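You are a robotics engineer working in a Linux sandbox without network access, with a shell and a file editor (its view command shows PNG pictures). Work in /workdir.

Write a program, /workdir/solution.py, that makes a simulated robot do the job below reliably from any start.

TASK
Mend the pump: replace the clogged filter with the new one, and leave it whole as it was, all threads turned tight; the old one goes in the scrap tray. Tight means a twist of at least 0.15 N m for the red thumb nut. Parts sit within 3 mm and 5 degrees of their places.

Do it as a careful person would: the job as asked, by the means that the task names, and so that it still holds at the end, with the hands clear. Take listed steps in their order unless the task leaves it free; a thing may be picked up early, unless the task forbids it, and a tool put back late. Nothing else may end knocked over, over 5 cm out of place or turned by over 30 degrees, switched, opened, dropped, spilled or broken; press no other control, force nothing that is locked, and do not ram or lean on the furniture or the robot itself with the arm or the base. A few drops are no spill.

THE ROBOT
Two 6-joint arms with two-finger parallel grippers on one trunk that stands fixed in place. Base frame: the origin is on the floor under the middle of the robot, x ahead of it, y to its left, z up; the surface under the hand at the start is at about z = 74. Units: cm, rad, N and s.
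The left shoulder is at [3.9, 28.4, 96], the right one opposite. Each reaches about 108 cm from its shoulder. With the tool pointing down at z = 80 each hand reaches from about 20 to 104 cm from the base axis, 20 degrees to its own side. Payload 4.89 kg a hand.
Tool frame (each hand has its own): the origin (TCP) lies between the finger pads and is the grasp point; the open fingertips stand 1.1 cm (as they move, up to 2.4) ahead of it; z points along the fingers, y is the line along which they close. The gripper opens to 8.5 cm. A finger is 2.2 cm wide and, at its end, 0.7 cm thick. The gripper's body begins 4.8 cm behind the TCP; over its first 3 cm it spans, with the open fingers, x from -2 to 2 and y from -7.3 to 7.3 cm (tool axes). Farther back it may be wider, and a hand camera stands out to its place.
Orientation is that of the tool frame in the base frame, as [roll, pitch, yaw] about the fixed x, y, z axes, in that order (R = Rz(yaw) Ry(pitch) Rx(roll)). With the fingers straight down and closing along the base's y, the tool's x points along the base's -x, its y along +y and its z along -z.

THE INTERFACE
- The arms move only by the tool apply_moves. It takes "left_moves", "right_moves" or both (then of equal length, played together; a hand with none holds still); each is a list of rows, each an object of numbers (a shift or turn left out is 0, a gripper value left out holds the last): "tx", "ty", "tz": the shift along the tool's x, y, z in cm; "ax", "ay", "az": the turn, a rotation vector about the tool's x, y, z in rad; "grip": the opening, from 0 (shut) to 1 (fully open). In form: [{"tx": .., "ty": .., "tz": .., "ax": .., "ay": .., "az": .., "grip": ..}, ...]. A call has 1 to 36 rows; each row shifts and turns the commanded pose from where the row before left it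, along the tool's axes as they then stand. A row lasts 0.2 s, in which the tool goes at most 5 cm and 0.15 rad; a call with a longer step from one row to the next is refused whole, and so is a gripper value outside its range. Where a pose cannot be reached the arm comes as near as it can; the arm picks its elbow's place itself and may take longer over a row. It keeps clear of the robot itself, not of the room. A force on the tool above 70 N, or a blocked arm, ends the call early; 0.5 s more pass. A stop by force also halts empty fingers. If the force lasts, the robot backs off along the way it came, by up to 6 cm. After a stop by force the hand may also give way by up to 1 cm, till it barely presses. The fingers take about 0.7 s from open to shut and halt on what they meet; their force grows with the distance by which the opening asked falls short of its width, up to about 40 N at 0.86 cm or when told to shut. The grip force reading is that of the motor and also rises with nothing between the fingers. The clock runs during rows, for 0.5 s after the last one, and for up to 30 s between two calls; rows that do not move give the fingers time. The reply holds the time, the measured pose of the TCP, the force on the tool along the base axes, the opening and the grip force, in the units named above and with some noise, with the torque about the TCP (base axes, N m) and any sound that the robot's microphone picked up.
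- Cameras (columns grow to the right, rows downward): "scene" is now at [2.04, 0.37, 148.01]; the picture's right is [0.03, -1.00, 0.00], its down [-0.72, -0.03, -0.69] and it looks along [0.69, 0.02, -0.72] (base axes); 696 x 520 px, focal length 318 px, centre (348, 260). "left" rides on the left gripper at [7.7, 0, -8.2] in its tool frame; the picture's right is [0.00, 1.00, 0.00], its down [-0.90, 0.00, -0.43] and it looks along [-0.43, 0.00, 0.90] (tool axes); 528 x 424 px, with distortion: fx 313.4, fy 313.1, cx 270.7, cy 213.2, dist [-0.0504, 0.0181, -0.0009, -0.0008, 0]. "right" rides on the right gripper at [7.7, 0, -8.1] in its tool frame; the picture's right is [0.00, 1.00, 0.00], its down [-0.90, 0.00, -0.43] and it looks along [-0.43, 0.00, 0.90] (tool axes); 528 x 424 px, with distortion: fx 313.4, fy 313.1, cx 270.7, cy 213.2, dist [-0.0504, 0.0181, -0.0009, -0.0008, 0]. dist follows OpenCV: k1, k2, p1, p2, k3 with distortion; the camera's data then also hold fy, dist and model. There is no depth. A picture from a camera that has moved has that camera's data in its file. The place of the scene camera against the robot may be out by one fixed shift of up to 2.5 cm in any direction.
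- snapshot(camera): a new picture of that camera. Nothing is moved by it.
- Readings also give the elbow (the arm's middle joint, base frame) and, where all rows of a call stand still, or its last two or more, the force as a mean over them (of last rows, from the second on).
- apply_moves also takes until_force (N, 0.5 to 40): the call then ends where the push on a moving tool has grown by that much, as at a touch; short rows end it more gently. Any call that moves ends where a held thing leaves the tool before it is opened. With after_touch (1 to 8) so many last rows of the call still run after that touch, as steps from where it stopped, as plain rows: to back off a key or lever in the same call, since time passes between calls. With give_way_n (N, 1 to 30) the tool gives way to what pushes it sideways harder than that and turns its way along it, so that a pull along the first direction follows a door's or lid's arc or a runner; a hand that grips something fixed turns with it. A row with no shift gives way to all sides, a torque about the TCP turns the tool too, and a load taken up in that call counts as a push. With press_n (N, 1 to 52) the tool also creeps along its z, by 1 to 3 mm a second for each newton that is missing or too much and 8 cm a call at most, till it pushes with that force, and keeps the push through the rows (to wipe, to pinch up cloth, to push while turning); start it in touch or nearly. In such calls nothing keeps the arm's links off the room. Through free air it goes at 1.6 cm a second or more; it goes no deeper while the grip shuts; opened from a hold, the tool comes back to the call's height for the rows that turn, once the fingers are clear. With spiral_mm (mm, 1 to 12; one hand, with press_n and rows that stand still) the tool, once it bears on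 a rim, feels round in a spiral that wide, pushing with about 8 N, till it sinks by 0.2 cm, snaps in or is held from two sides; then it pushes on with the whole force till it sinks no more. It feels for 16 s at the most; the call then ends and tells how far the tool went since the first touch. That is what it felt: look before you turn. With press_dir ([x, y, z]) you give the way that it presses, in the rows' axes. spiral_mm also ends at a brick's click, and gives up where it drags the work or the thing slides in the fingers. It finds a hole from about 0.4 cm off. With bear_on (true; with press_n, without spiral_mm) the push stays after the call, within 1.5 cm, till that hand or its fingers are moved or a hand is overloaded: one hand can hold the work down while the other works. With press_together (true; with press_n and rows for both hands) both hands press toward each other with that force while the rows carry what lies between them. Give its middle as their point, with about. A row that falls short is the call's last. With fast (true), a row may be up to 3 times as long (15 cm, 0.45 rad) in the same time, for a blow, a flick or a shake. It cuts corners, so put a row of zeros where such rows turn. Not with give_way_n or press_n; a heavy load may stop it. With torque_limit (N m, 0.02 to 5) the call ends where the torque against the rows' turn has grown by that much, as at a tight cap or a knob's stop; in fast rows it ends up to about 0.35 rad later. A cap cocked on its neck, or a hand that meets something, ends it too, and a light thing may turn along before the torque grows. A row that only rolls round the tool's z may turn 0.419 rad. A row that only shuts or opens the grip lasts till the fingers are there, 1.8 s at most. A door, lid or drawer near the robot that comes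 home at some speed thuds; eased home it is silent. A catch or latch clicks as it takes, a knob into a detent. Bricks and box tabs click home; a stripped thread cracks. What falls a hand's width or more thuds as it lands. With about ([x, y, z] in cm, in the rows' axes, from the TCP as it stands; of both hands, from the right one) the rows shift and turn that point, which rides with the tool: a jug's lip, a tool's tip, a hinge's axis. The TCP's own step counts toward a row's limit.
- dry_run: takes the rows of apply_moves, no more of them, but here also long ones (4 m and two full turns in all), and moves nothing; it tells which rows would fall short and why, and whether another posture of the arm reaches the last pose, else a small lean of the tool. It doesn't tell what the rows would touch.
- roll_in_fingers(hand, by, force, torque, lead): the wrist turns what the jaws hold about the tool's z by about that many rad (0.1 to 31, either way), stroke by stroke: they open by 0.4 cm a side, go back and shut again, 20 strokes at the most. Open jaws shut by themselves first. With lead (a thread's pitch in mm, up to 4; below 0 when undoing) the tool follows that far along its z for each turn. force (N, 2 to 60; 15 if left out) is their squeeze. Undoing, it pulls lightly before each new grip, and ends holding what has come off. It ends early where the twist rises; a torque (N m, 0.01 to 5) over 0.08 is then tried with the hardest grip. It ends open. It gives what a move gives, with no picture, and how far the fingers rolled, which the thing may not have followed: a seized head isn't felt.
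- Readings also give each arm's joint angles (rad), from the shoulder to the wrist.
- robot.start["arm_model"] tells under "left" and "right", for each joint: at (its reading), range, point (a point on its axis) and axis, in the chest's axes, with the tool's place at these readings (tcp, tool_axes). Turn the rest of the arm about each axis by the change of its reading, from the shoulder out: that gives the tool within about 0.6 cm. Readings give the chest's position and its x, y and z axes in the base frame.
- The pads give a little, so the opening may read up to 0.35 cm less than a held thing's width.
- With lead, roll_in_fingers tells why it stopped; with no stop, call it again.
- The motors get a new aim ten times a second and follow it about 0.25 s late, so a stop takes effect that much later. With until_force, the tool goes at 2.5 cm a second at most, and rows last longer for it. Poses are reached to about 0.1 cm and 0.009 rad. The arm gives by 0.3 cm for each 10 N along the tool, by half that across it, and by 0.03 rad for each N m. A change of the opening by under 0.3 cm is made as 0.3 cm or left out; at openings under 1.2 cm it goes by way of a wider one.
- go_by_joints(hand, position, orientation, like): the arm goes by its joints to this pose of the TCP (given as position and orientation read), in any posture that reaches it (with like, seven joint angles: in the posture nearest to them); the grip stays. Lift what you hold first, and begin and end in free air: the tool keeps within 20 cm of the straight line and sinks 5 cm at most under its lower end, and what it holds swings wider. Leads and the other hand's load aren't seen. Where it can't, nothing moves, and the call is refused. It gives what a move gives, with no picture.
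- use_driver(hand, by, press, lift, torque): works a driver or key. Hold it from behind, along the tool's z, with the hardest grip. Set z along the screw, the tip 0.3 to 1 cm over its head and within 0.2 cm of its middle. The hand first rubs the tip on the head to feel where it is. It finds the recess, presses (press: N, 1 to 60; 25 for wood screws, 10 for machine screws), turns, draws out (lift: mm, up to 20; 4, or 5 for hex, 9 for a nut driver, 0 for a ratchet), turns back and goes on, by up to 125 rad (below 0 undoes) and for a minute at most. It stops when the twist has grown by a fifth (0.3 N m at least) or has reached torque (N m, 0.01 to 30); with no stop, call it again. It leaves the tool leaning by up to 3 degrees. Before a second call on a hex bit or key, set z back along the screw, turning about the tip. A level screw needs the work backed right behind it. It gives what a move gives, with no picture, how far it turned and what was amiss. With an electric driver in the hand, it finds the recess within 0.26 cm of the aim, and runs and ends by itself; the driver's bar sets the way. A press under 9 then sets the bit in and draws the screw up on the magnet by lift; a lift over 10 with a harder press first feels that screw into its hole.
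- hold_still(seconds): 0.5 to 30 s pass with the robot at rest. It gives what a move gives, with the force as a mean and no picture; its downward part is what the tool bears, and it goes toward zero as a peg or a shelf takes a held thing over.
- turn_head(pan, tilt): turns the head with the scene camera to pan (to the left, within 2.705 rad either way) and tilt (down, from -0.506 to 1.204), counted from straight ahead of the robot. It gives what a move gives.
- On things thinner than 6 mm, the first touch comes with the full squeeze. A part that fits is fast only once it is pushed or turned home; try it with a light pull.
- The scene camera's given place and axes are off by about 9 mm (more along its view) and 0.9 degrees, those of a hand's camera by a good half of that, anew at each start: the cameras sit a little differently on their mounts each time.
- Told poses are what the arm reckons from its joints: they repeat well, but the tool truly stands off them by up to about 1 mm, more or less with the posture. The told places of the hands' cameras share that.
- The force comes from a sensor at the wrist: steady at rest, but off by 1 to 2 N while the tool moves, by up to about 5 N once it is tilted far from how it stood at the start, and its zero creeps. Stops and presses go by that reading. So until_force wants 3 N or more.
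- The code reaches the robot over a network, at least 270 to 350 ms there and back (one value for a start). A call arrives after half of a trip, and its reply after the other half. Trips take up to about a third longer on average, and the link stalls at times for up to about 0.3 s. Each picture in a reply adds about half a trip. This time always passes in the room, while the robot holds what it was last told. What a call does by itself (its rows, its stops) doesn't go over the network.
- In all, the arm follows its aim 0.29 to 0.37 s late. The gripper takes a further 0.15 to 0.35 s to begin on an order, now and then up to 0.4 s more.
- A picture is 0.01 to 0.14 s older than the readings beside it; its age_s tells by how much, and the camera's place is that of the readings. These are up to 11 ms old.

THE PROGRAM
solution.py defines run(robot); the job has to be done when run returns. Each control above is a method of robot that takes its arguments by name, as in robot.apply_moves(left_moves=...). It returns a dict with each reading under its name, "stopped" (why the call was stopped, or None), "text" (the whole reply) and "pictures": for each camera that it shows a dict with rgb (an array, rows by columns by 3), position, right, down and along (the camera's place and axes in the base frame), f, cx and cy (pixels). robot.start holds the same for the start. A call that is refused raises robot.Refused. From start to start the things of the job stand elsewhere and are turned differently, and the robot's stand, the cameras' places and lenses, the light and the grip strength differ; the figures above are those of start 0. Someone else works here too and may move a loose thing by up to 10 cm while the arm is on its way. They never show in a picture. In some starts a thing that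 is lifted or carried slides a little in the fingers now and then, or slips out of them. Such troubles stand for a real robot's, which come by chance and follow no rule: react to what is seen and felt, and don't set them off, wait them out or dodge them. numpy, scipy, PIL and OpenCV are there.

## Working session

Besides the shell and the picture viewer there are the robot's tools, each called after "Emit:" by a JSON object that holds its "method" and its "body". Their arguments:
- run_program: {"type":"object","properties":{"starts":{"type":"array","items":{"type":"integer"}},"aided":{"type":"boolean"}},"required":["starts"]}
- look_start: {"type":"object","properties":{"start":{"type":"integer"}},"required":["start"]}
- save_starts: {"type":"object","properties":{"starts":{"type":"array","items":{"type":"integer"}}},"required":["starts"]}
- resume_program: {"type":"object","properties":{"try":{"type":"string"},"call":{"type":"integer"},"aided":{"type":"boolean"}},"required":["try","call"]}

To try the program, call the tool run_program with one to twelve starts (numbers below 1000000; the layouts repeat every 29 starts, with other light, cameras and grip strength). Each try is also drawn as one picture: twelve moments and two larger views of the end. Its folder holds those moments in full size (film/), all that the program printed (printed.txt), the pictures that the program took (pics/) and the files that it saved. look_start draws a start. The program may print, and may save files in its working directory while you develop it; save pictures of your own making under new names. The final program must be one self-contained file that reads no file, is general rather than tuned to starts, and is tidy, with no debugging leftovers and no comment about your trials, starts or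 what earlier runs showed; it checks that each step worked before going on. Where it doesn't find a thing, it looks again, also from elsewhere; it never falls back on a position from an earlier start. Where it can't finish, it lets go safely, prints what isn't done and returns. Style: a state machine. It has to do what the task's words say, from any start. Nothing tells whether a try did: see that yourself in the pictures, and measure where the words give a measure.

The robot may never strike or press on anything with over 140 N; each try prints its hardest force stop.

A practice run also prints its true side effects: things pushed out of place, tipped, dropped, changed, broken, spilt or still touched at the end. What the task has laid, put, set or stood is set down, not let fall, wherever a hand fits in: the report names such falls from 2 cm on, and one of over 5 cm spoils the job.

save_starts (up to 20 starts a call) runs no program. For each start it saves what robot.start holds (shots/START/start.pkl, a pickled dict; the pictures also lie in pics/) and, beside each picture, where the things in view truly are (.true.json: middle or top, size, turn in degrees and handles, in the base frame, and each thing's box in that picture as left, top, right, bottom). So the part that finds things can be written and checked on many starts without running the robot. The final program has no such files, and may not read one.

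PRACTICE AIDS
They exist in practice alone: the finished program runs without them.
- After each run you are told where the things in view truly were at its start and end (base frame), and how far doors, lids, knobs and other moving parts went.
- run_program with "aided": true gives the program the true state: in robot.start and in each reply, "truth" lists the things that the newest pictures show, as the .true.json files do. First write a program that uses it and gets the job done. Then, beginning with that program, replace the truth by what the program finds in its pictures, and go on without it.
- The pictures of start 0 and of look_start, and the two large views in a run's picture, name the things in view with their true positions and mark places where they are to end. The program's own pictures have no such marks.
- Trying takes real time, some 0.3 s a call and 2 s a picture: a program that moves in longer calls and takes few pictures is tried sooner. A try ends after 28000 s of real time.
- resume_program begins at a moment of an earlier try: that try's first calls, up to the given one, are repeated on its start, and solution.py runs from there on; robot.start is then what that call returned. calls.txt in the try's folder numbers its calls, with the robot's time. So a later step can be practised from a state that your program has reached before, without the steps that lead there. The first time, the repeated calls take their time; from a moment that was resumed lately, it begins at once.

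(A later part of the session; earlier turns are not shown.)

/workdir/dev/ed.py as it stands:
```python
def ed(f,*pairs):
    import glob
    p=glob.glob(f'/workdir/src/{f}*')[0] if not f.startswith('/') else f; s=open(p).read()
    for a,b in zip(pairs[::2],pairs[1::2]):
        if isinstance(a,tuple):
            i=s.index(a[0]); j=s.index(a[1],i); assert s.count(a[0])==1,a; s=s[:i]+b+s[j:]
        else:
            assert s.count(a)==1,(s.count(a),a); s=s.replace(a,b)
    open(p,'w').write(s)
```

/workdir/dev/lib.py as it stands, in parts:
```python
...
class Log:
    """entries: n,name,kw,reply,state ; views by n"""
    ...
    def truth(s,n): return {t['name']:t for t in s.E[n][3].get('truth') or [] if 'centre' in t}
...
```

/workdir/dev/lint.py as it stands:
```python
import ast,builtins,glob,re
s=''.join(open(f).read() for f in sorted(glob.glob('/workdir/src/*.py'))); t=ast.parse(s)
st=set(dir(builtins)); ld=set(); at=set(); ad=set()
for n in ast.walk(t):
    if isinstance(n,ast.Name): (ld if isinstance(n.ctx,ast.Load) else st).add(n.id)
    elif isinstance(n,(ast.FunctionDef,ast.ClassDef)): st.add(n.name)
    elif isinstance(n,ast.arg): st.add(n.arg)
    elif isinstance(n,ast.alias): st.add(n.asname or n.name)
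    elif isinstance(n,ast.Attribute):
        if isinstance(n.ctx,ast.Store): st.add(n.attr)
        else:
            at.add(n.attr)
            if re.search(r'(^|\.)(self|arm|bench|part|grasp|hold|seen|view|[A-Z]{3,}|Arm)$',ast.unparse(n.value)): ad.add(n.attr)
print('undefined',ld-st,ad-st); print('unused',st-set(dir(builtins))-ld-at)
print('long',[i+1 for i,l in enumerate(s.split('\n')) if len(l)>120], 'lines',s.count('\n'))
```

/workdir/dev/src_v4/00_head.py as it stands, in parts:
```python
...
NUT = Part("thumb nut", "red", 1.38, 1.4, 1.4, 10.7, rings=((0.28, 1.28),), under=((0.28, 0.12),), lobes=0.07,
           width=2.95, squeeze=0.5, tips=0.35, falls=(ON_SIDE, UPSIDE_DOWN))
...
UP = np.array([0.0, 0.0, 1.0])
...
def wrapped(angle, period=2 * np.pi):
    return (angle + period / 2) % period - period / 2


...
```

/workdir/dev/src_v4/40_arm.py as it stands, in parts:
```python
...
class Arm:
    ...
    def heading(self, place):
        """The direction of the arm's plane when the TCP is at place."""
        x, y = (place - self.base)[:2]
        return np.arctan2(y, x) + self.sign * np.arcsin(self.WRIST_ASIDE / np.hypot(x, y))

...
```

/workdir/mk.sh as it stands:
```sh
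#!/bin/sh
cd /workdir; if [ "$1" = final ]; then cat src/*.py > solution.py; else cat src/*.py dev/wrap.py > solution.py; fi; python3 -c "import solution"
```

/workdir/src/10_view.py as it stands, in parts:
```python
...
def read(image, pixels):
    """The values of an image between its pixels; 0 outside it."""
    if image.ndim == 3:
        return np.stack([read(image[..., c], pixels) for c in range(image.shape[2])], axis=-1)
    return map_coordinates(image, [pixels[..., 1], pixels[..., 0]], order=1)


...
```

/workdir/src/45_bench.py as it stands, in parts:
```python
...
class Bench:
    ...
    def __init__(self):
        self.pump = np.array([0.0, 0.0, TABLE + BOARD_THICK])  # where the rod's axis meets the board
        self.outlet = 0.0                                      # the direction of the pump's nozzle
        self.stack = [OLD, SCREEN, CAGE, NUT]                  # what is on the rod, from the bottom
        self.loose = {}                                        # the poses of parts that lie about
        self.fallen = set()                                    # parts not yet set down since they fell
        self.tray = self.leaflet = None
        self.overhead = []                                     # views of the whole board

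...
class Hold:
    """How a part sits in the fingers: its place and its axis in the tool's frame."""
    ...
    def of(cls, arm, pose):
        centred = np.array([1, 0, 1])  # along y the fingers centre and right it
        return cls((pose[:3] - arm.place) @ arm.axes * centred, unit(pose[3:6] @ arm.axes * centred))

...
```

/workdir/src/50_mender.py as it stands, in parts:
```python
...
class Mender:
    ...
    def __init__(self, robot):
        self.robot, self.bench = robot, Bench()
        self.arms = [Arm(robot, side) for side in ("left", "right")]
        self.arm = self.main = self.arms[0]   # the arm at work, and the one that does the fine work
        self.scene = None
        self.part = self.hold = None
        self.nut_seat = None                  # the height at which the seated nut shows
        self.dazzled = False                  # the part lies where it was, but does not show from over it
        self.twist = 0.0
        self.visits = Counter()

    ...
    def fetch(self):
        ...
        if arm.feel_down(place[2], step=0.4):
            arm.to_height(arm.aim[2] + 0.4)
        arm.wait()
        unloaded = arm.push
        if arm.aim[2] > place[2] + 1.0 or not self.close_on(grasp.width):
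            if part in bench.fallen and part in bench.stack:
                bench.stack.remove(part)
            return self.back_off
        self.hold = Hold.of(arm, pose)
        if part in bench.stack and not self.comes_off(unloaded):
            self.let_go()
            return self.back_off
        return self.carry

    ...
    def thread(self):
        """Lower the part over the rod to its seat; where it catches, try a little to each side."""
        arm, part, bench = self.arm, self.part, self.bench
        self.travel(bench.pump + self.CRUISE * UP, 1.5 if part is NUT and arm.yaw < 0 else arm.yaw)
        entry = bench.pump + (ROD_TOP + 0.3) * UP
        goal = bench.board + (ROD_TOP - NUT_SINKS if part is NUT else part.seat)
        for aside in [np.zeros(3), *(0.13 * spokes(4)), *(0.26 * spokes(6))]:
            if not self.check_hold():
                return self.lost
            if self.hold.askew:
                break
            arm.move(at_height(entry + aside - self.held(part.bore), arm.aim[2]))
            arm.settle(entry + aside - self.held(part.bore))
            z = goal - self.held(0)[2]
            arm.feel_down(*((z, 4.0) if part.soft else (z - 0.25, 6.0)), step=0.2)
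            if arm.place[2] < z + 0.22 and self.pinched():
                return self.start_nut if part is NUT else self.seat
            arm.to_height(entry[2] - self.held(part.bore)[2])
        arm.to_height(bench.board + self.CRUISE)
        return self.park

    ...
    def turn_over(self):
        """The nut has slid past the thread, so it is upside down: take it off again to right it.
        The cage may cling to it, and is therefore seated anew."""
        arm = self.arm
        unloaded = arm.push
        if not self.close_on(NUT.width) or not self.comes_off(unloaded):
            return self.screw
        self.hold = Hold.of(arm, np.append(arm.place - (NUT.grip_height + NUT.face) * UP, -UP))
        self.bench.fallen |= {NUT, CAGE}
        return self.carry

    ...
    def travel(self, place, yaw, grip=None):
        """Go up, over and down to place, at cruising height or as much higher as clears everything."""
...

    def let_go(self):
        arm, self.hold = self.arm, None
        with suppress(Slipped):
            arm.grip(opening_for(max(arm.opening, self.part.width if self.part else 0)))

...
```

Emit:
{"method": "run_program", "body": {"starts": [1000,1001,1002,1003,1004,1005,1006,1007,1008,1009,1010,1011]}}

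```text
start 1000: the program ran to its end; ended at 528 s after 284 calls; force stops 0; side effects: none; picture: runs/026_start1000/film.png
truly, at the start (base frame, cm): intake plate middle [70.5, -2.0, 81.5], turned 90.0 degrees; new filter middle [62.4, -29.2, 76.0], turned -139.0 degrees; metal screen middle [70.5, -2.0, 84.7], turned 90.0 degrees; strainer cage middle [70.5, -2.0, 83.7], turned 90.0 degrees; red thumb nut middle [70.5, -2.0, 86.3], turned 90.0 degrees; clogged filter middle [70.5, -2.0, 83.0], turned 90.0 degrees; scrap tray top [64.5, 18.5, 75.3], turned 90.0 degrees; pump leaflet middle [40.1, 3.7, 87.3], turned 86.0 degrees; scrap tray middle [64.5, 18.5, 76.0], turned 90.0 degrees; pump head middle [70.5, -0.6, 80.8], turned 90.0 degrees; pump board middle [70.5, -2.0, 75.8], turned 90.0 degrees
truly, at the end (base frame, cm): intake plate middle [70.5, -2.0, 81.5], turned 82.0 degrees; strainer cage middle [70.5, -2.0, 83.7], turned 121.0 degrees; red thumb nut middle [70.5, -2.0, 86.3], turned 88.0 degrees; clogged filter middle [64.0, 18.3, 76.4], turned 162.0 degrees; scrap tray top [64.5, 18.5, 75.3], turned 90.0 degrees; yellow t-shirt middle [70.0, 53.1, 74.2], its own corners (two of the hem, then the upper outer ends) [[53.3, 30.0, 74.2], [86.6, 30.0, 74.2], [95.2, 64.6, 74.3], [44.8, 64.6, 74.3]], the middle of its top edge [70.0, 73.4, 74.2], 100% lying open; scrap tray middle [64.5, 18.5, 76.0], turned 90.0 degrees
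The pump is mended; the nut was tightened with 0.31 N m.

start 1001: the program ran to its end; ended at 519 s after 273 calls; force stops 0; side effects: none; picture: runs/026_start1001/film.png
truly, at the start (base frame, cm): intake plate middle [79.5, 2.0, 81.5], turned -90.0 degrees; new filter middle [84.8, 17.6, 76.0], turned 100.0 degrees; strainer cage middle [79.5, 2.0, 83.7], turned -90.0 degrees; red thumb nut middle [79.5, 2.0, 86.3], turned -90.0 degrees; clogged filter middle [79.5, 2.0, 83.0], turned -90.0 degrees; scrap tray top [85.5, -18.5, 75.3], turned -90.0 degrees; scrap tray middle [85.5, -18.5, 76.0], turned -90.0 degrees
truly, at the end (base frame, cm): intake plate middle [79.4, 2.0, 81.5], turned -91.0 degrees; new filter middle [79.4, 2.0, 83.0], turned 93.0 degrees; strainer cage middle [79.5, 1.9, 83.7], turned 2.0 degrees; red thumb nut middle [79.5, 2.0, 86.3], turned -48.0 degrees; clogged filter middle [85.8, -18.8, 76.4], turned -141.0 degrees; scrap tray top [85.5, -18.5, 75.3], turned -90.0 degrees
The pump is mended; the nut was tightened with 0.32 N m.

start 1002: the program ran to its end; ended at 581 s after 326 calls; force stops 0; side effects: none; picture: runs/026_start1002/film.png
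truly, at the start (base frame, cm): intake plate middle [75.5, -7.0, 81.5], turned 90.0 degrees; new filter middle [67.1, -17.7, 76.0], turned 85.0 degrees; metal screen middle [75.5, -7.0, 84.7], turned 90.0 degrees; strainer cage middle [75.5, -7.0, 83.7], turned 90.0 degrees; red thumb nut middle [75.5, -7.0, 86.3], turned 90.0 degrees; clogged filter middle [75.5, -7.0, 83.0], turned 90.0 degrees; scrap tray top [69.5, 13.5, 75.3], turned 90.0 degrees; pump head middle [75.5, -5.6, 80.8], turned 90.0 degrees; pump leaflet middle [45.5, -2.9, 87.3], turned 94.0 degrees; scrap tray middle [69.5, 13.5, 76.0], turned 90.0 degrees; pump board middle [75.5, -7.0, 75.8], turned 90.0 degrees
truly, at the end (base frame, cm): intake plate middle [75.5, -7.0, 81.5], turned 88.0 degrees; new filter middle [75.4, -7.0, 83.0], turned 78.0 degrees; strainer cage middle [75.5, -7.0, 83.7], turned -114.0 degrees; red thumb nut middle [75.5, -7.0, 86.3], turned 104.0 degrees; clogged filter middle [69.4, 13.5, 76.4], turned 115.0 degrees; scrap tray top [69.5, 13.5, 75.3], turned 90.0 degrees; yellow t-shirt middle [75.0, 48.1, 74.2], its own corners (two of the hem, then the upper outer ends) [[58.3, 25.0, 74.2], [91.6, 25.0, 74.2], [100.2, 59.6, 74.3], [49.8, 59.6, 74.3]], the middle of its top edge [75.0, 68.4, 74.2], 100% lying open
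The pump is mended; the nut was tightened with 0.31 N m.

start 1003: the program ran to its end; ended at 564 s after 309 calls; force stops 0; side effects: none; picture: runs/026_start1003/film.png
truly, at the start (base frame, cm): intake plate middle [75.5, -7.0, 81.5], turned 90.0 degrees; new filter middle [66.3, -36.3, 75.7], turned -105.0 degrees; metal screen middle [75.5, -7.0, 84.7], turned 90.0 degrees; strainer cage middle [75.5, -7.0, 83.7], turned 90.0 degrees; red thumb nut middle [75.5, -7.0, 86.3], turned 90.0 degrees; clogged filter middle [75.5, -7.0, 83.0], turned 90.0 degrees; scrap tray top [69.5, 13.5, 75.3], turned 90.0 degrees; pump leaflet middle [46.6, -9.7, 87.3], turned 102.0 degrees; scrap tray middle [69.5, 13.5, 76.0], turned 90.0 degrees; pump head middle [75.5, -5.5, 80.8], turned 90.0 degrees; pump board middle [75.5, -7.0, 75.8], turned 90.0 degrees
truly, at the end (base frame, cm): intake plate middle [75.5, -7.0, 81.5], turned 89.0 degrees; new filter middle [75.5, -6.9, 83.0], turned -118.0 degrees; metal screen middle [75.5, -6.9, 84.7], turned -85.0 degrees; strainer cage middle [75.5, -7.0, 83.7], turned 36.0 degrees; red thumb nut middle [75.5, -7.0, 86.3], turned 124.0 degrees; clogged filter middle [69.4, 13.7, 76.4], turned 137.0 degrees; scrap tray top [69.5, 13.5, 75.3], turned 90.0 degrees; pump leaflet middle [46.6, -9.7, 87.3], turned 102.0 degrees; yellow t-shirt middle [75.0, 48.2, 74.2], its own corners (two of the hem, then the upper outer ends) [[58.3, 25.0, 74.2], [91.6, 25.0, 74.2], [100.2, 59.6, 74.3], [49.7, 59.6, 74.3]], the middle of its top edge [75.0, 68.4, 74.2], 100% lying open
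The pump is mended; the nut was tightened with 0.32 N m.

start 1004: the program ran to its end; ended at 576 s after 301 calls; force stops 0; side effects: none; picture: runs/026_start1004/film.png
truly, at the start (base frame, cm): intake plate middle [70.5, -7.0, 81.5], turned 90.0 degrees; new filter middle [61.6, -35.6, 75.9], turned -86.0 degrees; metal screen middle [70.5, -7.0, 84.7], turned 90.0 degrees; strainer cage middle [70.5, -7.0, 83.7], turned 90.0 degrees; red thumb nut middle [70.5, -7.0, 86.3], turned 90.0 degrees; clogged filter middle [70.5, -7.0, 83.0], turned 90.0 degrees; scrap tray top [64.5, 13.5, 75.3], turned 90.0 degrees; pump leaflet middle [41.3, 0.2, 87.3], turned 80.0 degrees; scrap tray middle [64.5, 13.5, 76.0], turned 90.0 degrees; pump head middle [70.5, -5.6, 80.8], turned 90.0 degrees; pump board middle [70.5, -7.0, 75.8], turned 90.0 degrees
truly, at the end (base frame, cm): intake plate middle [70.6, -7.0, 81.5], turned 89.0 degrees; new filter middle [70.6, -7.0, 83.0], turned 59.0 degrees; strainer cage middle [70.6, -7.0, 83.7], turned 36.0 degrees; red thumb nut middle [70.5, -7.0, 86.3], turned 91.0 degrees; clogged filter middle [64.2, 13.5, 76.4], turned 155.0 degrees; scrap tray top [64.5, 13.5, 75.3], turned 90.0 degrees; yellow t-shirt middle [70.0, 48.1, 74.2], its own corners (two of the hem, then the upper outer ends) [[53.3, 25.0, 74.2], [86.6, 25.0, 74.2], [95.2, 59.6, 74.3], [44.8, 59.6, 74.3]], the middle of its top edge [70.0, 68.4, 74.2], 100% lying open
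The pump is mended; the nut was tightened with 0.34 N m.

start 1005: the program ran to its end; ended at 525 s after 273 calls; force stops 0; side effects: none; picture: runs/026_start1005/film.png
truly, at the start (base frame, cm): intake plate middle [70.5, -2.0, 81.5], turned 90.0 degrees; new filter middle [70.2, -22.3, 76.0], turned 162.0 degrees; strainer cage middle [70.5, -2.0, 83.7], turned 90.0 degrees; red thumb nut middle [70.5, -2.0, 86.3], turned 90.0 degrees; clogged filter middle [70.5, -2.0, 83.0], turned 90.0 degrees; scrap tray top [64.5, 18.5, 75.3], turned 90.0 degrees; pump head middle [70.5, -0.6, 80.8], turned 90.0 degrees; pump board middle [70.5, -2.0, 75.8], turned 90.0 degrees; scrap tray middle [64.5, 18.5, 76.0], turned 90.0 degrees; pump leaflet middle [41.9, -1.3, 87.3], turned 100.0 degrees
truly, at the end (base frame, cm): intake plate middle [70.5, -2.0, 81.5], turned 89.0 degrees; new filter middle [70.5, -2.0, 83.0], turned 162.0 degrees; strainer cage middle [70.5, -1.9, 83.7], turned 54.0 degrees; red thumb nut middle [70.5, -2.0, 86.3], turned -178.0 degrees; clogged filter middle [64.7, 18.7, 76.4], turned 143.0 degrees; scrap tray top [64.5, 18.5, 75.3], turned 90.0 degrees; yellow t-shirt middle [70.0, 53.1, 74.2], its own corners (two of the hem, then the upper outer ends) [[53.3, 30.0, 74.2], [86.6, 30.0, 74.2], [95.2, 64.6, 74.3], [44.8, 64.6, 74.3]], the middle of its top edge [70.0, 73.4, 74.2], 100% lying open; scrap tray middle [64.5, 18.5, 76.0], turned 90.0 degrees
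The pump is mended; the nut was tightened with 0.31 N m.

start 1006: the program ran to its end; ended at 554 s after 282 calls; force stops 0; side effects: none; picture: runs/026_start1006/film.png
truly, at the start (base frame, cm): intake plate middle [75.5, 3.0, 81.5], turned 90.0 degrees; new filter middle [75.9, -4.8, 76.0], turned 157.0 degrees; strainer cage middle [75.5, 3.0, 83.7], turned 90.0 degrees; red thumb nut middle [75.5, 3.0, 86.3], turned 90.0 degrees; clogged filter middle [75.5, 3.0, 83.0], turned 90.0 degrees; scrap tray top [69.5, 23.5, 75.3], turned 90.0 degrees; scrap tray middle [69.5, 23.5, 76.0], turned 90.0 degrees; pump leaflet middle [48.0, 8.7, 87.3], turned 92.0 degrees; pump head middle [75.5, 4.4, 80.8], turned 90.0 degrees; pump board middle [75.5, 3.0, 75.8], turned 90.0 degrees
truly, at the end (base frame, cm): strainer cage middle [75.4, 3.0, 83.7], turned 27.0 degrees; red thumb nut middle [75.5, 3.0, 86.3], turned 117.0 degrees; clogged filter middle [69.2, 23.6, 76.4], turned 132.0 degrees; scrap tray top [69.5, 23.5, 75.3], turned 90.0 degrees; pump leaflet middle [48.0, 8.7, 87.3], turned 92.0 degrees; scrap tray middle [69.5, 23.5, 76.0], turned 90.0 degrees
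The pump is mended; the nut was tightened with 0.32 N m.

start 1007: the program ran to its end; ended at 560 s after 290 calls; force stops 0; side effects: none; picture: runs/026_start1007/film.png
truly, at the start (base frame, cm): intake plate middle [70.6, 3.0, 81.5], turned 90.0 degrees; new filter middle [67.7, -4.5, 76.2], turned 157.0 degrees; strainer cage middle [70.6, 3.0, 83.7], turned 90.0 degrees; red thumb nut middle [70.6, 3.0, 86.3], turned 90.0 degrees; clogged filter middle [70.6, 3.0, 83.0], turned 91.0 degrees; scrap tray top [64.6, 23.5, 75.3], turned 90.0 degrees; scrap tray middle [64.6, 23.5, 76.0], turned 90.0 degrees; pump leaflet middle [50.3, 7.7, 89.0], turned 118.0 degrees; pump head middle [70.6, 4.5, 80.8], turned 90.0 degrees; pump board middle [70.6, 3.0, 75.8], turned 90.0 degrees; yellow t-shirt middle [70.0, 58.1, 74.2], its own corners (two of the hem, then the upper outer ends) [[53.3, 35.0, 74.2], [86.6, 35.0, 74.2], [95.2, 69.6, 74.3], [44.8, 69.6, 74.3]], the middle of its top edge [70.0, 78.4, 74.2], 100% lying open
truly, at the end (base frame, cm): intake plate middle [70.6, 3.0, 81.5], turned 89.0 degrees; new filter middle [70.6, 3.1, 83.0], turned 154.0 degrees; metal screen middle [70.5, 3.0, 84.7], turned 50.0 degrees; strainer cage middle [70.5, 3.0, 83.7], turned 73.0 degrees; red thumb nut middle [70.6, 3.0, 86.3], turned -170.0 degrees; clogged filter middle [64.4, 23.7, 76.4], turned 142.0 degrees; scrap tray top [64.6, 23.5, 75.3], turned 90.0 degrees; scrap tray middle [64.6, 23.5, 76.0], turned 90.0 degrees; yellow t-shirt middle [70.0, 58.1, 74.2], its own corners (two of the hem, then the upper outer ends) [[53.3, 35.0, 74.2], [86.6, 35.0, 74.2], [95.2, 69.6, 74.3], [44.8, 69.6, 74.3]], the middle of its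 top edge [70.0, 78.4, 74.2], 100% lying open; pump leaflet middle [47.5, 5.9, 87.8], turned 112.0 degrees
The pump is mended; the nut was tightened with 0.29 N m.

start 1008: the program ran to its end; ended at 530 s after 281 calls; force stops 0; side effects: none; picture: runs/026_start1008/film.png
truly, at the start (base frame, cm): intake plate middle [70.5, -12.0, 81.5], turned 90.0 degrees; new filter middle [69.2, -21.8, 76.0], turned 1.0 degrees; metal screen middle [70.5, -12.0, 84.7], turned 90.0 degrees; strainer cage middle [70.5, -12.0, 83.7], turned 90.0 degrees; red thumb nut middle [70.5, -12.0, 86.3], turned 90.0 degrees; clogged filter middle [70.5, -12.0, 83.0], turned 90.0 degrees; scrap tray top [64.5, 8.5, 75.3], turned 90.0 degrees; scrap tray middle [64.5, 8.5, 76.0], turned 90.0 degrees; pump head middle [70.5, -10.5, 80.8], turned 90.0 degrees; pump leaflet middle [41.0, -12.3, 87.3], turned 98.0 degrees; pump board middle [70.5, -12.0, 75.8], turned 90.0 degrees; yellow t-shirt middle [70.0, 43.2, 74.2], its own corners (two of the hem, then the upper outer ends) [[53.3, 20.0, 74.2], [86.6, 20.0, 74.2], [95.2, 54.6, 74.3], [44.7, 54.6, 74.3]], the middle of its top edge [70.0, 63.4, 74.2], 100% lying open
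truly, at the end (base frame, cm): intake plate middle [70.4, -11.9, 81.5], turned 89.0 degrees; new filter middle [70.6, -12.0, 83.0], turned -5.0 degrees; metal screen middle [70.5, -12.0, 84.7], turned 125.0 degrees; strainer cage middle [70.5, -12.0, 83.7], turned -165.0 degrees; red thumb nut middle [70.5, -12.0, 86.3], turned 179.0 degrees; clogged filter middle [64.3, 8.7, 76.4], turned 107.0 degrees; scrap tray top [64.5, 8.5, 75.3], turned 90.0 degrees; yellow t-shirt middle [70.0, 43.2, 74.2], its own corners (two of the hem, then the upper outer ends) [[53.3, 20.0, 74.2], [86.6, 20.0, 74.2], [95.2, 54.6, 74.3], [44.7, 54.6, 74.3]], the middle of its top edge [70.0, 63.4, 74.2], 100% lying open; pump leaflet middle [41.0, -12.3, 87.3], turned 98.0 degrees
The pump is mended; the nut was tightened with 0.35 N m.

start 1009: the program ran to its end; ended at 570 s after 309 calls; force stops 0; side effects: none; picture: runs/026_start1009/film.png
truly, at the start (base frame, cm): intake plate middle [70.5, -7.0, 81.5], turned 90.0 degrees; new filter middle [60.1, -22.4, 76.0], turned -92.0 degrees; strainer cage middle [70.5, -7.0, 83.7], turned 90.0 degrees; red thumb nut middle [70.5, -7.0, 86.3], turned 90.0 degrees; clogged filter middle [70.5, -7.0, 83.0], turned 90.0 degrees; scrap tray top [64.5, 13.5, 75.3], turned 90.0 degrees; pump leaflet middle [43.1, -6.3, 87.3], turned 86.0 degrees; scrap tray middle [64.5, 13.5, 76.0], turned 90.0 degrees; pump head middle [70.5, -5.6, 80.8], turned 90.0 degrees; pump board middle [70.5, -7.0, 75.8], turned 90.0 degrees
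truly, at the end (base frame, cm): intake plate middle [70.5, -7.0, 81.5], turned 89.0 degrees; new filter middle [70.4, -7.0, 83.0], turned -94.0 degrees; metal screen middle [70.4, -7.0, 84.7], turned -148.0 degrees; strainer cage middle [70.6, -7.0, 83.7], turned 124.0 degrees; red thumb nut middle [70.5, -6.9, 86.3], turned 106.0 degrees; clogged filter middle [64.7, 13.8, 76.4], turned 143.0 degrees; scrap tray top [64.6, 13.6, 75.3], turned 90.0 degrees; yellow t-shirt middle [70.0, 48.1, 74.2], its own corners (two of the hem, then the upper outer ends) [[53.3, 25.0, 74.2], [86.6, 25.0, 74.2], [95.2, 59.6, 74.3], [44.8, 59.6, 74.3]], the middle of its top edge [70.0, 68.4, 74.2], 100% lying open
The pump is mended; the nut was tightened with 0.35 N m.

start 1010: the program ran to its end; ended at 534 s after 285 calls; force stops 0; side effects: none; picture: runs/026_start1010/film.png
truly, at the start (base frame, cm): intake plate middle [70.5, 8.0, 81.5], turned 90.0 degrees; new filter middle [68.8, -1.1, 76.0], turned -144.0 degrees; strainer cage middle [70.5, 8.0, 83.7], turned 90.0 degrees; red thumb nut middle [70.5, 8.0, 86.3], turned 90.0 degrees; clogged filter middle [70.5, 8.0, 83.0], turned 90.0 degrees; scrap tray top [64.5, 28.5, 75.3], turned 90.0 degrees; scrap tray middle [64.5, 28.5, 76.0], turned 90.0 degrees; pump leaflet middle [41.2, 12.2, 87.3], turned 83.0 degrees; pump head middle [70.5, 9.4, 80.8], turned 90.0 degrees; pump board middle [70.5, 8.0, 75.8], turned 90.0 degrees; yellow t-shirt middle [70.0, 63.1, 74.2], its own corners (two of the hem, then the upper outer ends) [[53.3, 40.0, 74.2], [86.6, 40.0, 74.2], [95.2, 74.6, 74.3], [44.8, 74.6, 74.3]], the middle of its top edge [70.0, 83.4, 74.2], 100% lying open
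truly, at the end (base frame, cm): intake plate middle [70.5, 8.0, 81.5], turned 89.0 degrees; new filter middle [70.5, 7.9, 83.0], turned -144.0 degrees; metal screen middle [70.5, 7.9, 84.7], turned 55.0 degrees; strainer cage middle [70.5, 8.0, 83.7], turned -141.0 degrees; red thumb nut middle [70.5, 8.0, 86.3], turned 178.0 degrees; clogged filter middle [64.4, 28.8, 76.4], turned 41.0 degrees; scrap tray top [64.6, 28.5, 75.3], turned 90.0 degrees; scrap tray middle [64.6, 28.5, 76.0], turned 90.0 degrees; pump leaflet middle [41.2, 12.2, 87.3], turned 83.0 degrees; yellow t-shirt middle [70.0, 63.1, 74.2], its own corners (two of the hem, then the upper outer ends) [[53.3, 40.0, 74.2], [86.6, 40.0, 74.2], [95.2, 74.6, 74.3], [44.8, 74.6, 74.3]], the middle of its top edge [70.0, 83.4, 74.2], 100% lying open
The pump is mended; the nut was tightened with 0.31 N m.

start 1011: the simulator could not run this start; take another
```

```bash
cd /workdir; ls runs/026_start1000 runs/026_start1011; head -5 runs/026_start1000/calls.txt; tail -3 runs/026_start1000/calls.txt; for d in runs/026_start10*; do echo $d $(ls $d/pics/*.png | wc -l); done
```

```text
runs/026_start1000:
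calls.txt
film
film.png
pics
printed.txt
solution.py
1 1.1 s apply_moves
2 3.1 s apply_moves
3 4.5 s apply_moves
4 6.5 s apply_moves
5 6.9 s snapshot
282 521.7 s apply_moves
283 523.8 s apply_moves
284 527.4 s apply_moves
runs/026_start1000 56
runs/026_start1001 58
runs/026_start1002 63
runs/026_start1003 65
runs/026_start1004 62
runs/026_start1005 56
runs/026_start1006 58
runs/026_start1007 61
runs/026_start1008 59
runs/026_start1009 59
runs/026_start1010 58ls: cannot access 'runs/026_start1011': No such file or directory
```

View /workdir/runs/026_start1006/film.png

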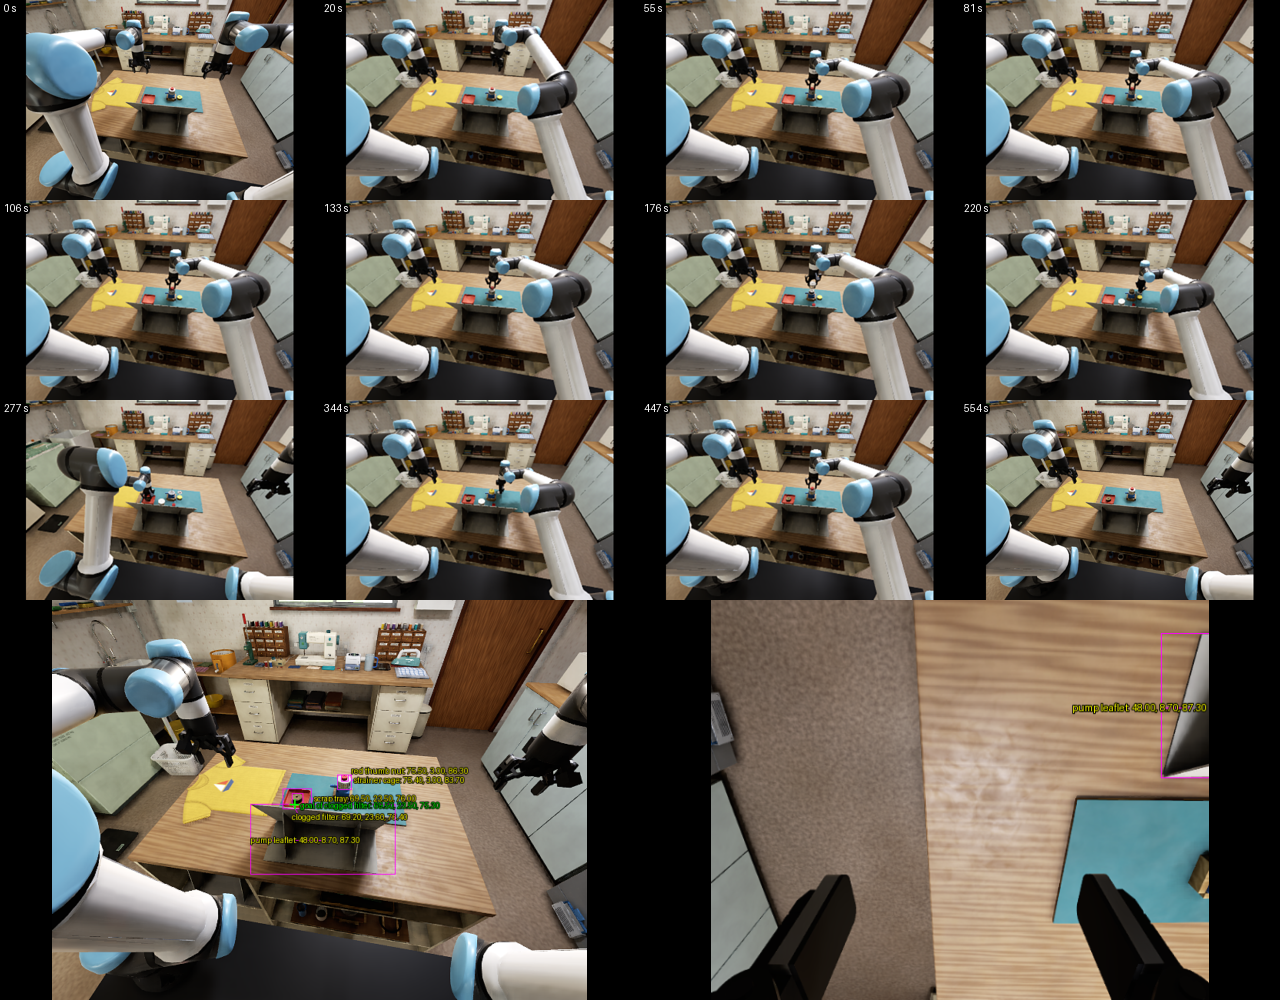

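```bash
cd /workdir && cat > /tmp/y.py <<'E'
exec(open('/workdir/dev/lib.py').read())
for d in sorted(glob.glob('runs/023_*')):
    L=Log(os.path.abspath(d))
    for name in ('strainer cage','metal screen','intake plate'):
        out=[];last=None
        for n,c,st,r in L.snaps:
            t=L.truth(n).get(name)
            if t and (last is None or abs((t['yaw']-last+180)%360-180)>1.5): out.append(f"{st.split(':')[0]}:{st.split(' ')[-1][:3]}={t['yaw']:.0f}"); last=t['yaw']
        print(d[-3:],name[-6:],' '.join(out))
E
python3 /tmp/y.py
```

```text
200 r cage :=90 park:cag=125 screw:nut=122
200 screen :=90 park:scr=-134
200  plate :=90 screw:nut=88
201 r cage :=90 park:cag=57 park:cag=60 screw:nut=58
201 screen park:nut=91 park:scr=-30
201  plate :=90 seat:fil=92 screw:nut=90
202 r cage :=-90 park:cag=-152 screw:nut=-154
202 screen park:nut=-89 park:scr=19
202  plate :=-90
203 r cage :=90 park:cag=38 inspect:nut=40
203 screen park:nut=91 park:scr=-20 carry:scr=-22
203  plate :=90 screw:nut=88
204 r cage :=90 park:cag=149 screw:nut=147
204 screen carry:cag=91 park:scr=-51
204  plate :=90 screw:nut=88
205 r cage :=90 park:cag=-111
205 screen park:nut=90 park:scr=129 fetch:nut=138
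205  plate :=90
206 r cage :=90 park:cag=56
206 screen park:nut=91 park:scr=-127
206  plate :=90 seat:fil=105
207 r cage :=90 park:cag=154 inspect:nut=152
207 screen park:nut=91 park:scr=-59 thread:scr=-62
207  plate :=90
208 r cage :=90 park:cag=107 lost:cag=112 inspect:nut=109
208 screen carry:cag=91 park:scr=-135
208  plate :=90 inspect:nut=88
209 r cage :=-90 park:cag=172 thread:cag=168
209 screen :=-90 park:scr=56 park:scr=50 screw:nut=48
209  plate :=-90
210 r cage :=90 unscrew:nut=92 park:cag=150 screw:nut=148
210 screen carry:cag=91 park:scr=-53 carry:scr=-50 screw:nut=-52 inspect:nut=-54
210  plate :=90 unscrew:nut=92 screw:nut=90
211 r cage :=90 park:cag=-141 inspect:nut=-143
211 screen carry:cag=91 park:scr=169 inspect:nut=167
211  plate :=90
```

```bash
cd /workdir && cp -r src dev/src_v5 && cat > /tmp/e.py <<'E'
exec(open('dev/ed.py').read())
ed('45',
'''        self.tray = self.leaflet = None
''','''        self.turns = Counter()                                 # of each part; of a held one, from the hand's yaw
        self.tray = self.leaflet = None
''')
ed('50',
'''        self.hold = Hold.of(arm, pose)
        if part in bench.stack and not''','''        self.hold = Hold.of(arm, pose)
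        bench.turns[part] -= arm.yaw
        if part in bench.stack and not''',
'''        """Lower the part over the rod to its seat; where it catches, try a little to each side."""
        arm, part, bench = self.arm, self.part, self.bench
        self.travel(bench.pump + self.CRUISE * UP, 1.5 if part is NUT and arm.yaw < 0 else arm.yaw)
''','''        """Lower the part over the rod, turned as it was; where it catches, try a little to each side."""
        arm, part, bench = self.arm, self.part, self.bench
        yaw = arm.heading(bench.pump) - wrapped(arm.heading(bench.pump) + bench.turns[part])
        self.travel(bench.pump + self.CRUISE * UP, max(arm.yaw, 1.0) if part is NUT else yaw)
''',
'''        arm, self.hold = self.arm, None
        with suppress(Slipped):
''','''        arm = self.arm
        self.end_hold()
        with suppress(Slipped):
''',
'''    def let_go(self):
''','''    def end_hold(self):
        if self.hold:
            self.bench.turns[self.part] += self.arm.yaw
        self.hold = None

    def let_go(self):
''',
'''        self.hold = None
        bench.fallen.add(part)
''','''        print(f"The {part.name} has got away; looking for it.")
        self.end_hold()
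        bench.fallen.add(part)
''')
E
python3 /tmp/e.py; python3 dev/lint.py; ./mk.sh; cat > /tmp/s.py <<'E'
exec(open('/workdir/dev/lib.py').read())
c=Counter()
for d in sorted(glob.glob('runs/02[345]_*')):
    L=Log(os.path.abspath(d))
    for n,name,kw,r,st in L.E:
        for k in r:
            if 'sound' in k or 'heard' in k: c[str(r[k])[:60],st.split(':')[0]]+=1
print(c.most_common(30)); print(L.E[-1][3].keys())
E
python3 /tmp/s.py
```

```text
undefined set() set()
unused {'__init__', '_'}
long [] lines 1789
[(('thud', 'park'), 6), (('thud', 'thread'), 3), (('thud', 'sabotage'), 3), (('thud', 'carry'), 2), (('thud', 'scrap'), 1)]
dict_keys(['stopped', 'text', 'time_s', 'left_position', 'left_orientation', 'left_force', 'left_wrist_torque', 'left_opening', 'left_gripper_force', 'left_joint angles', 'left_elbow', 'right_position', 'right_orientation', 'right_force', 'right_wrist_torque', 'right_opening', 'right_gripper_force', 'right_joint angles', 'right_elbow', "right joints allow a turn about the tool's z of", 'chest position', 'chest axes', 'head pan, tilt', 'truth', 'pictures'])
```

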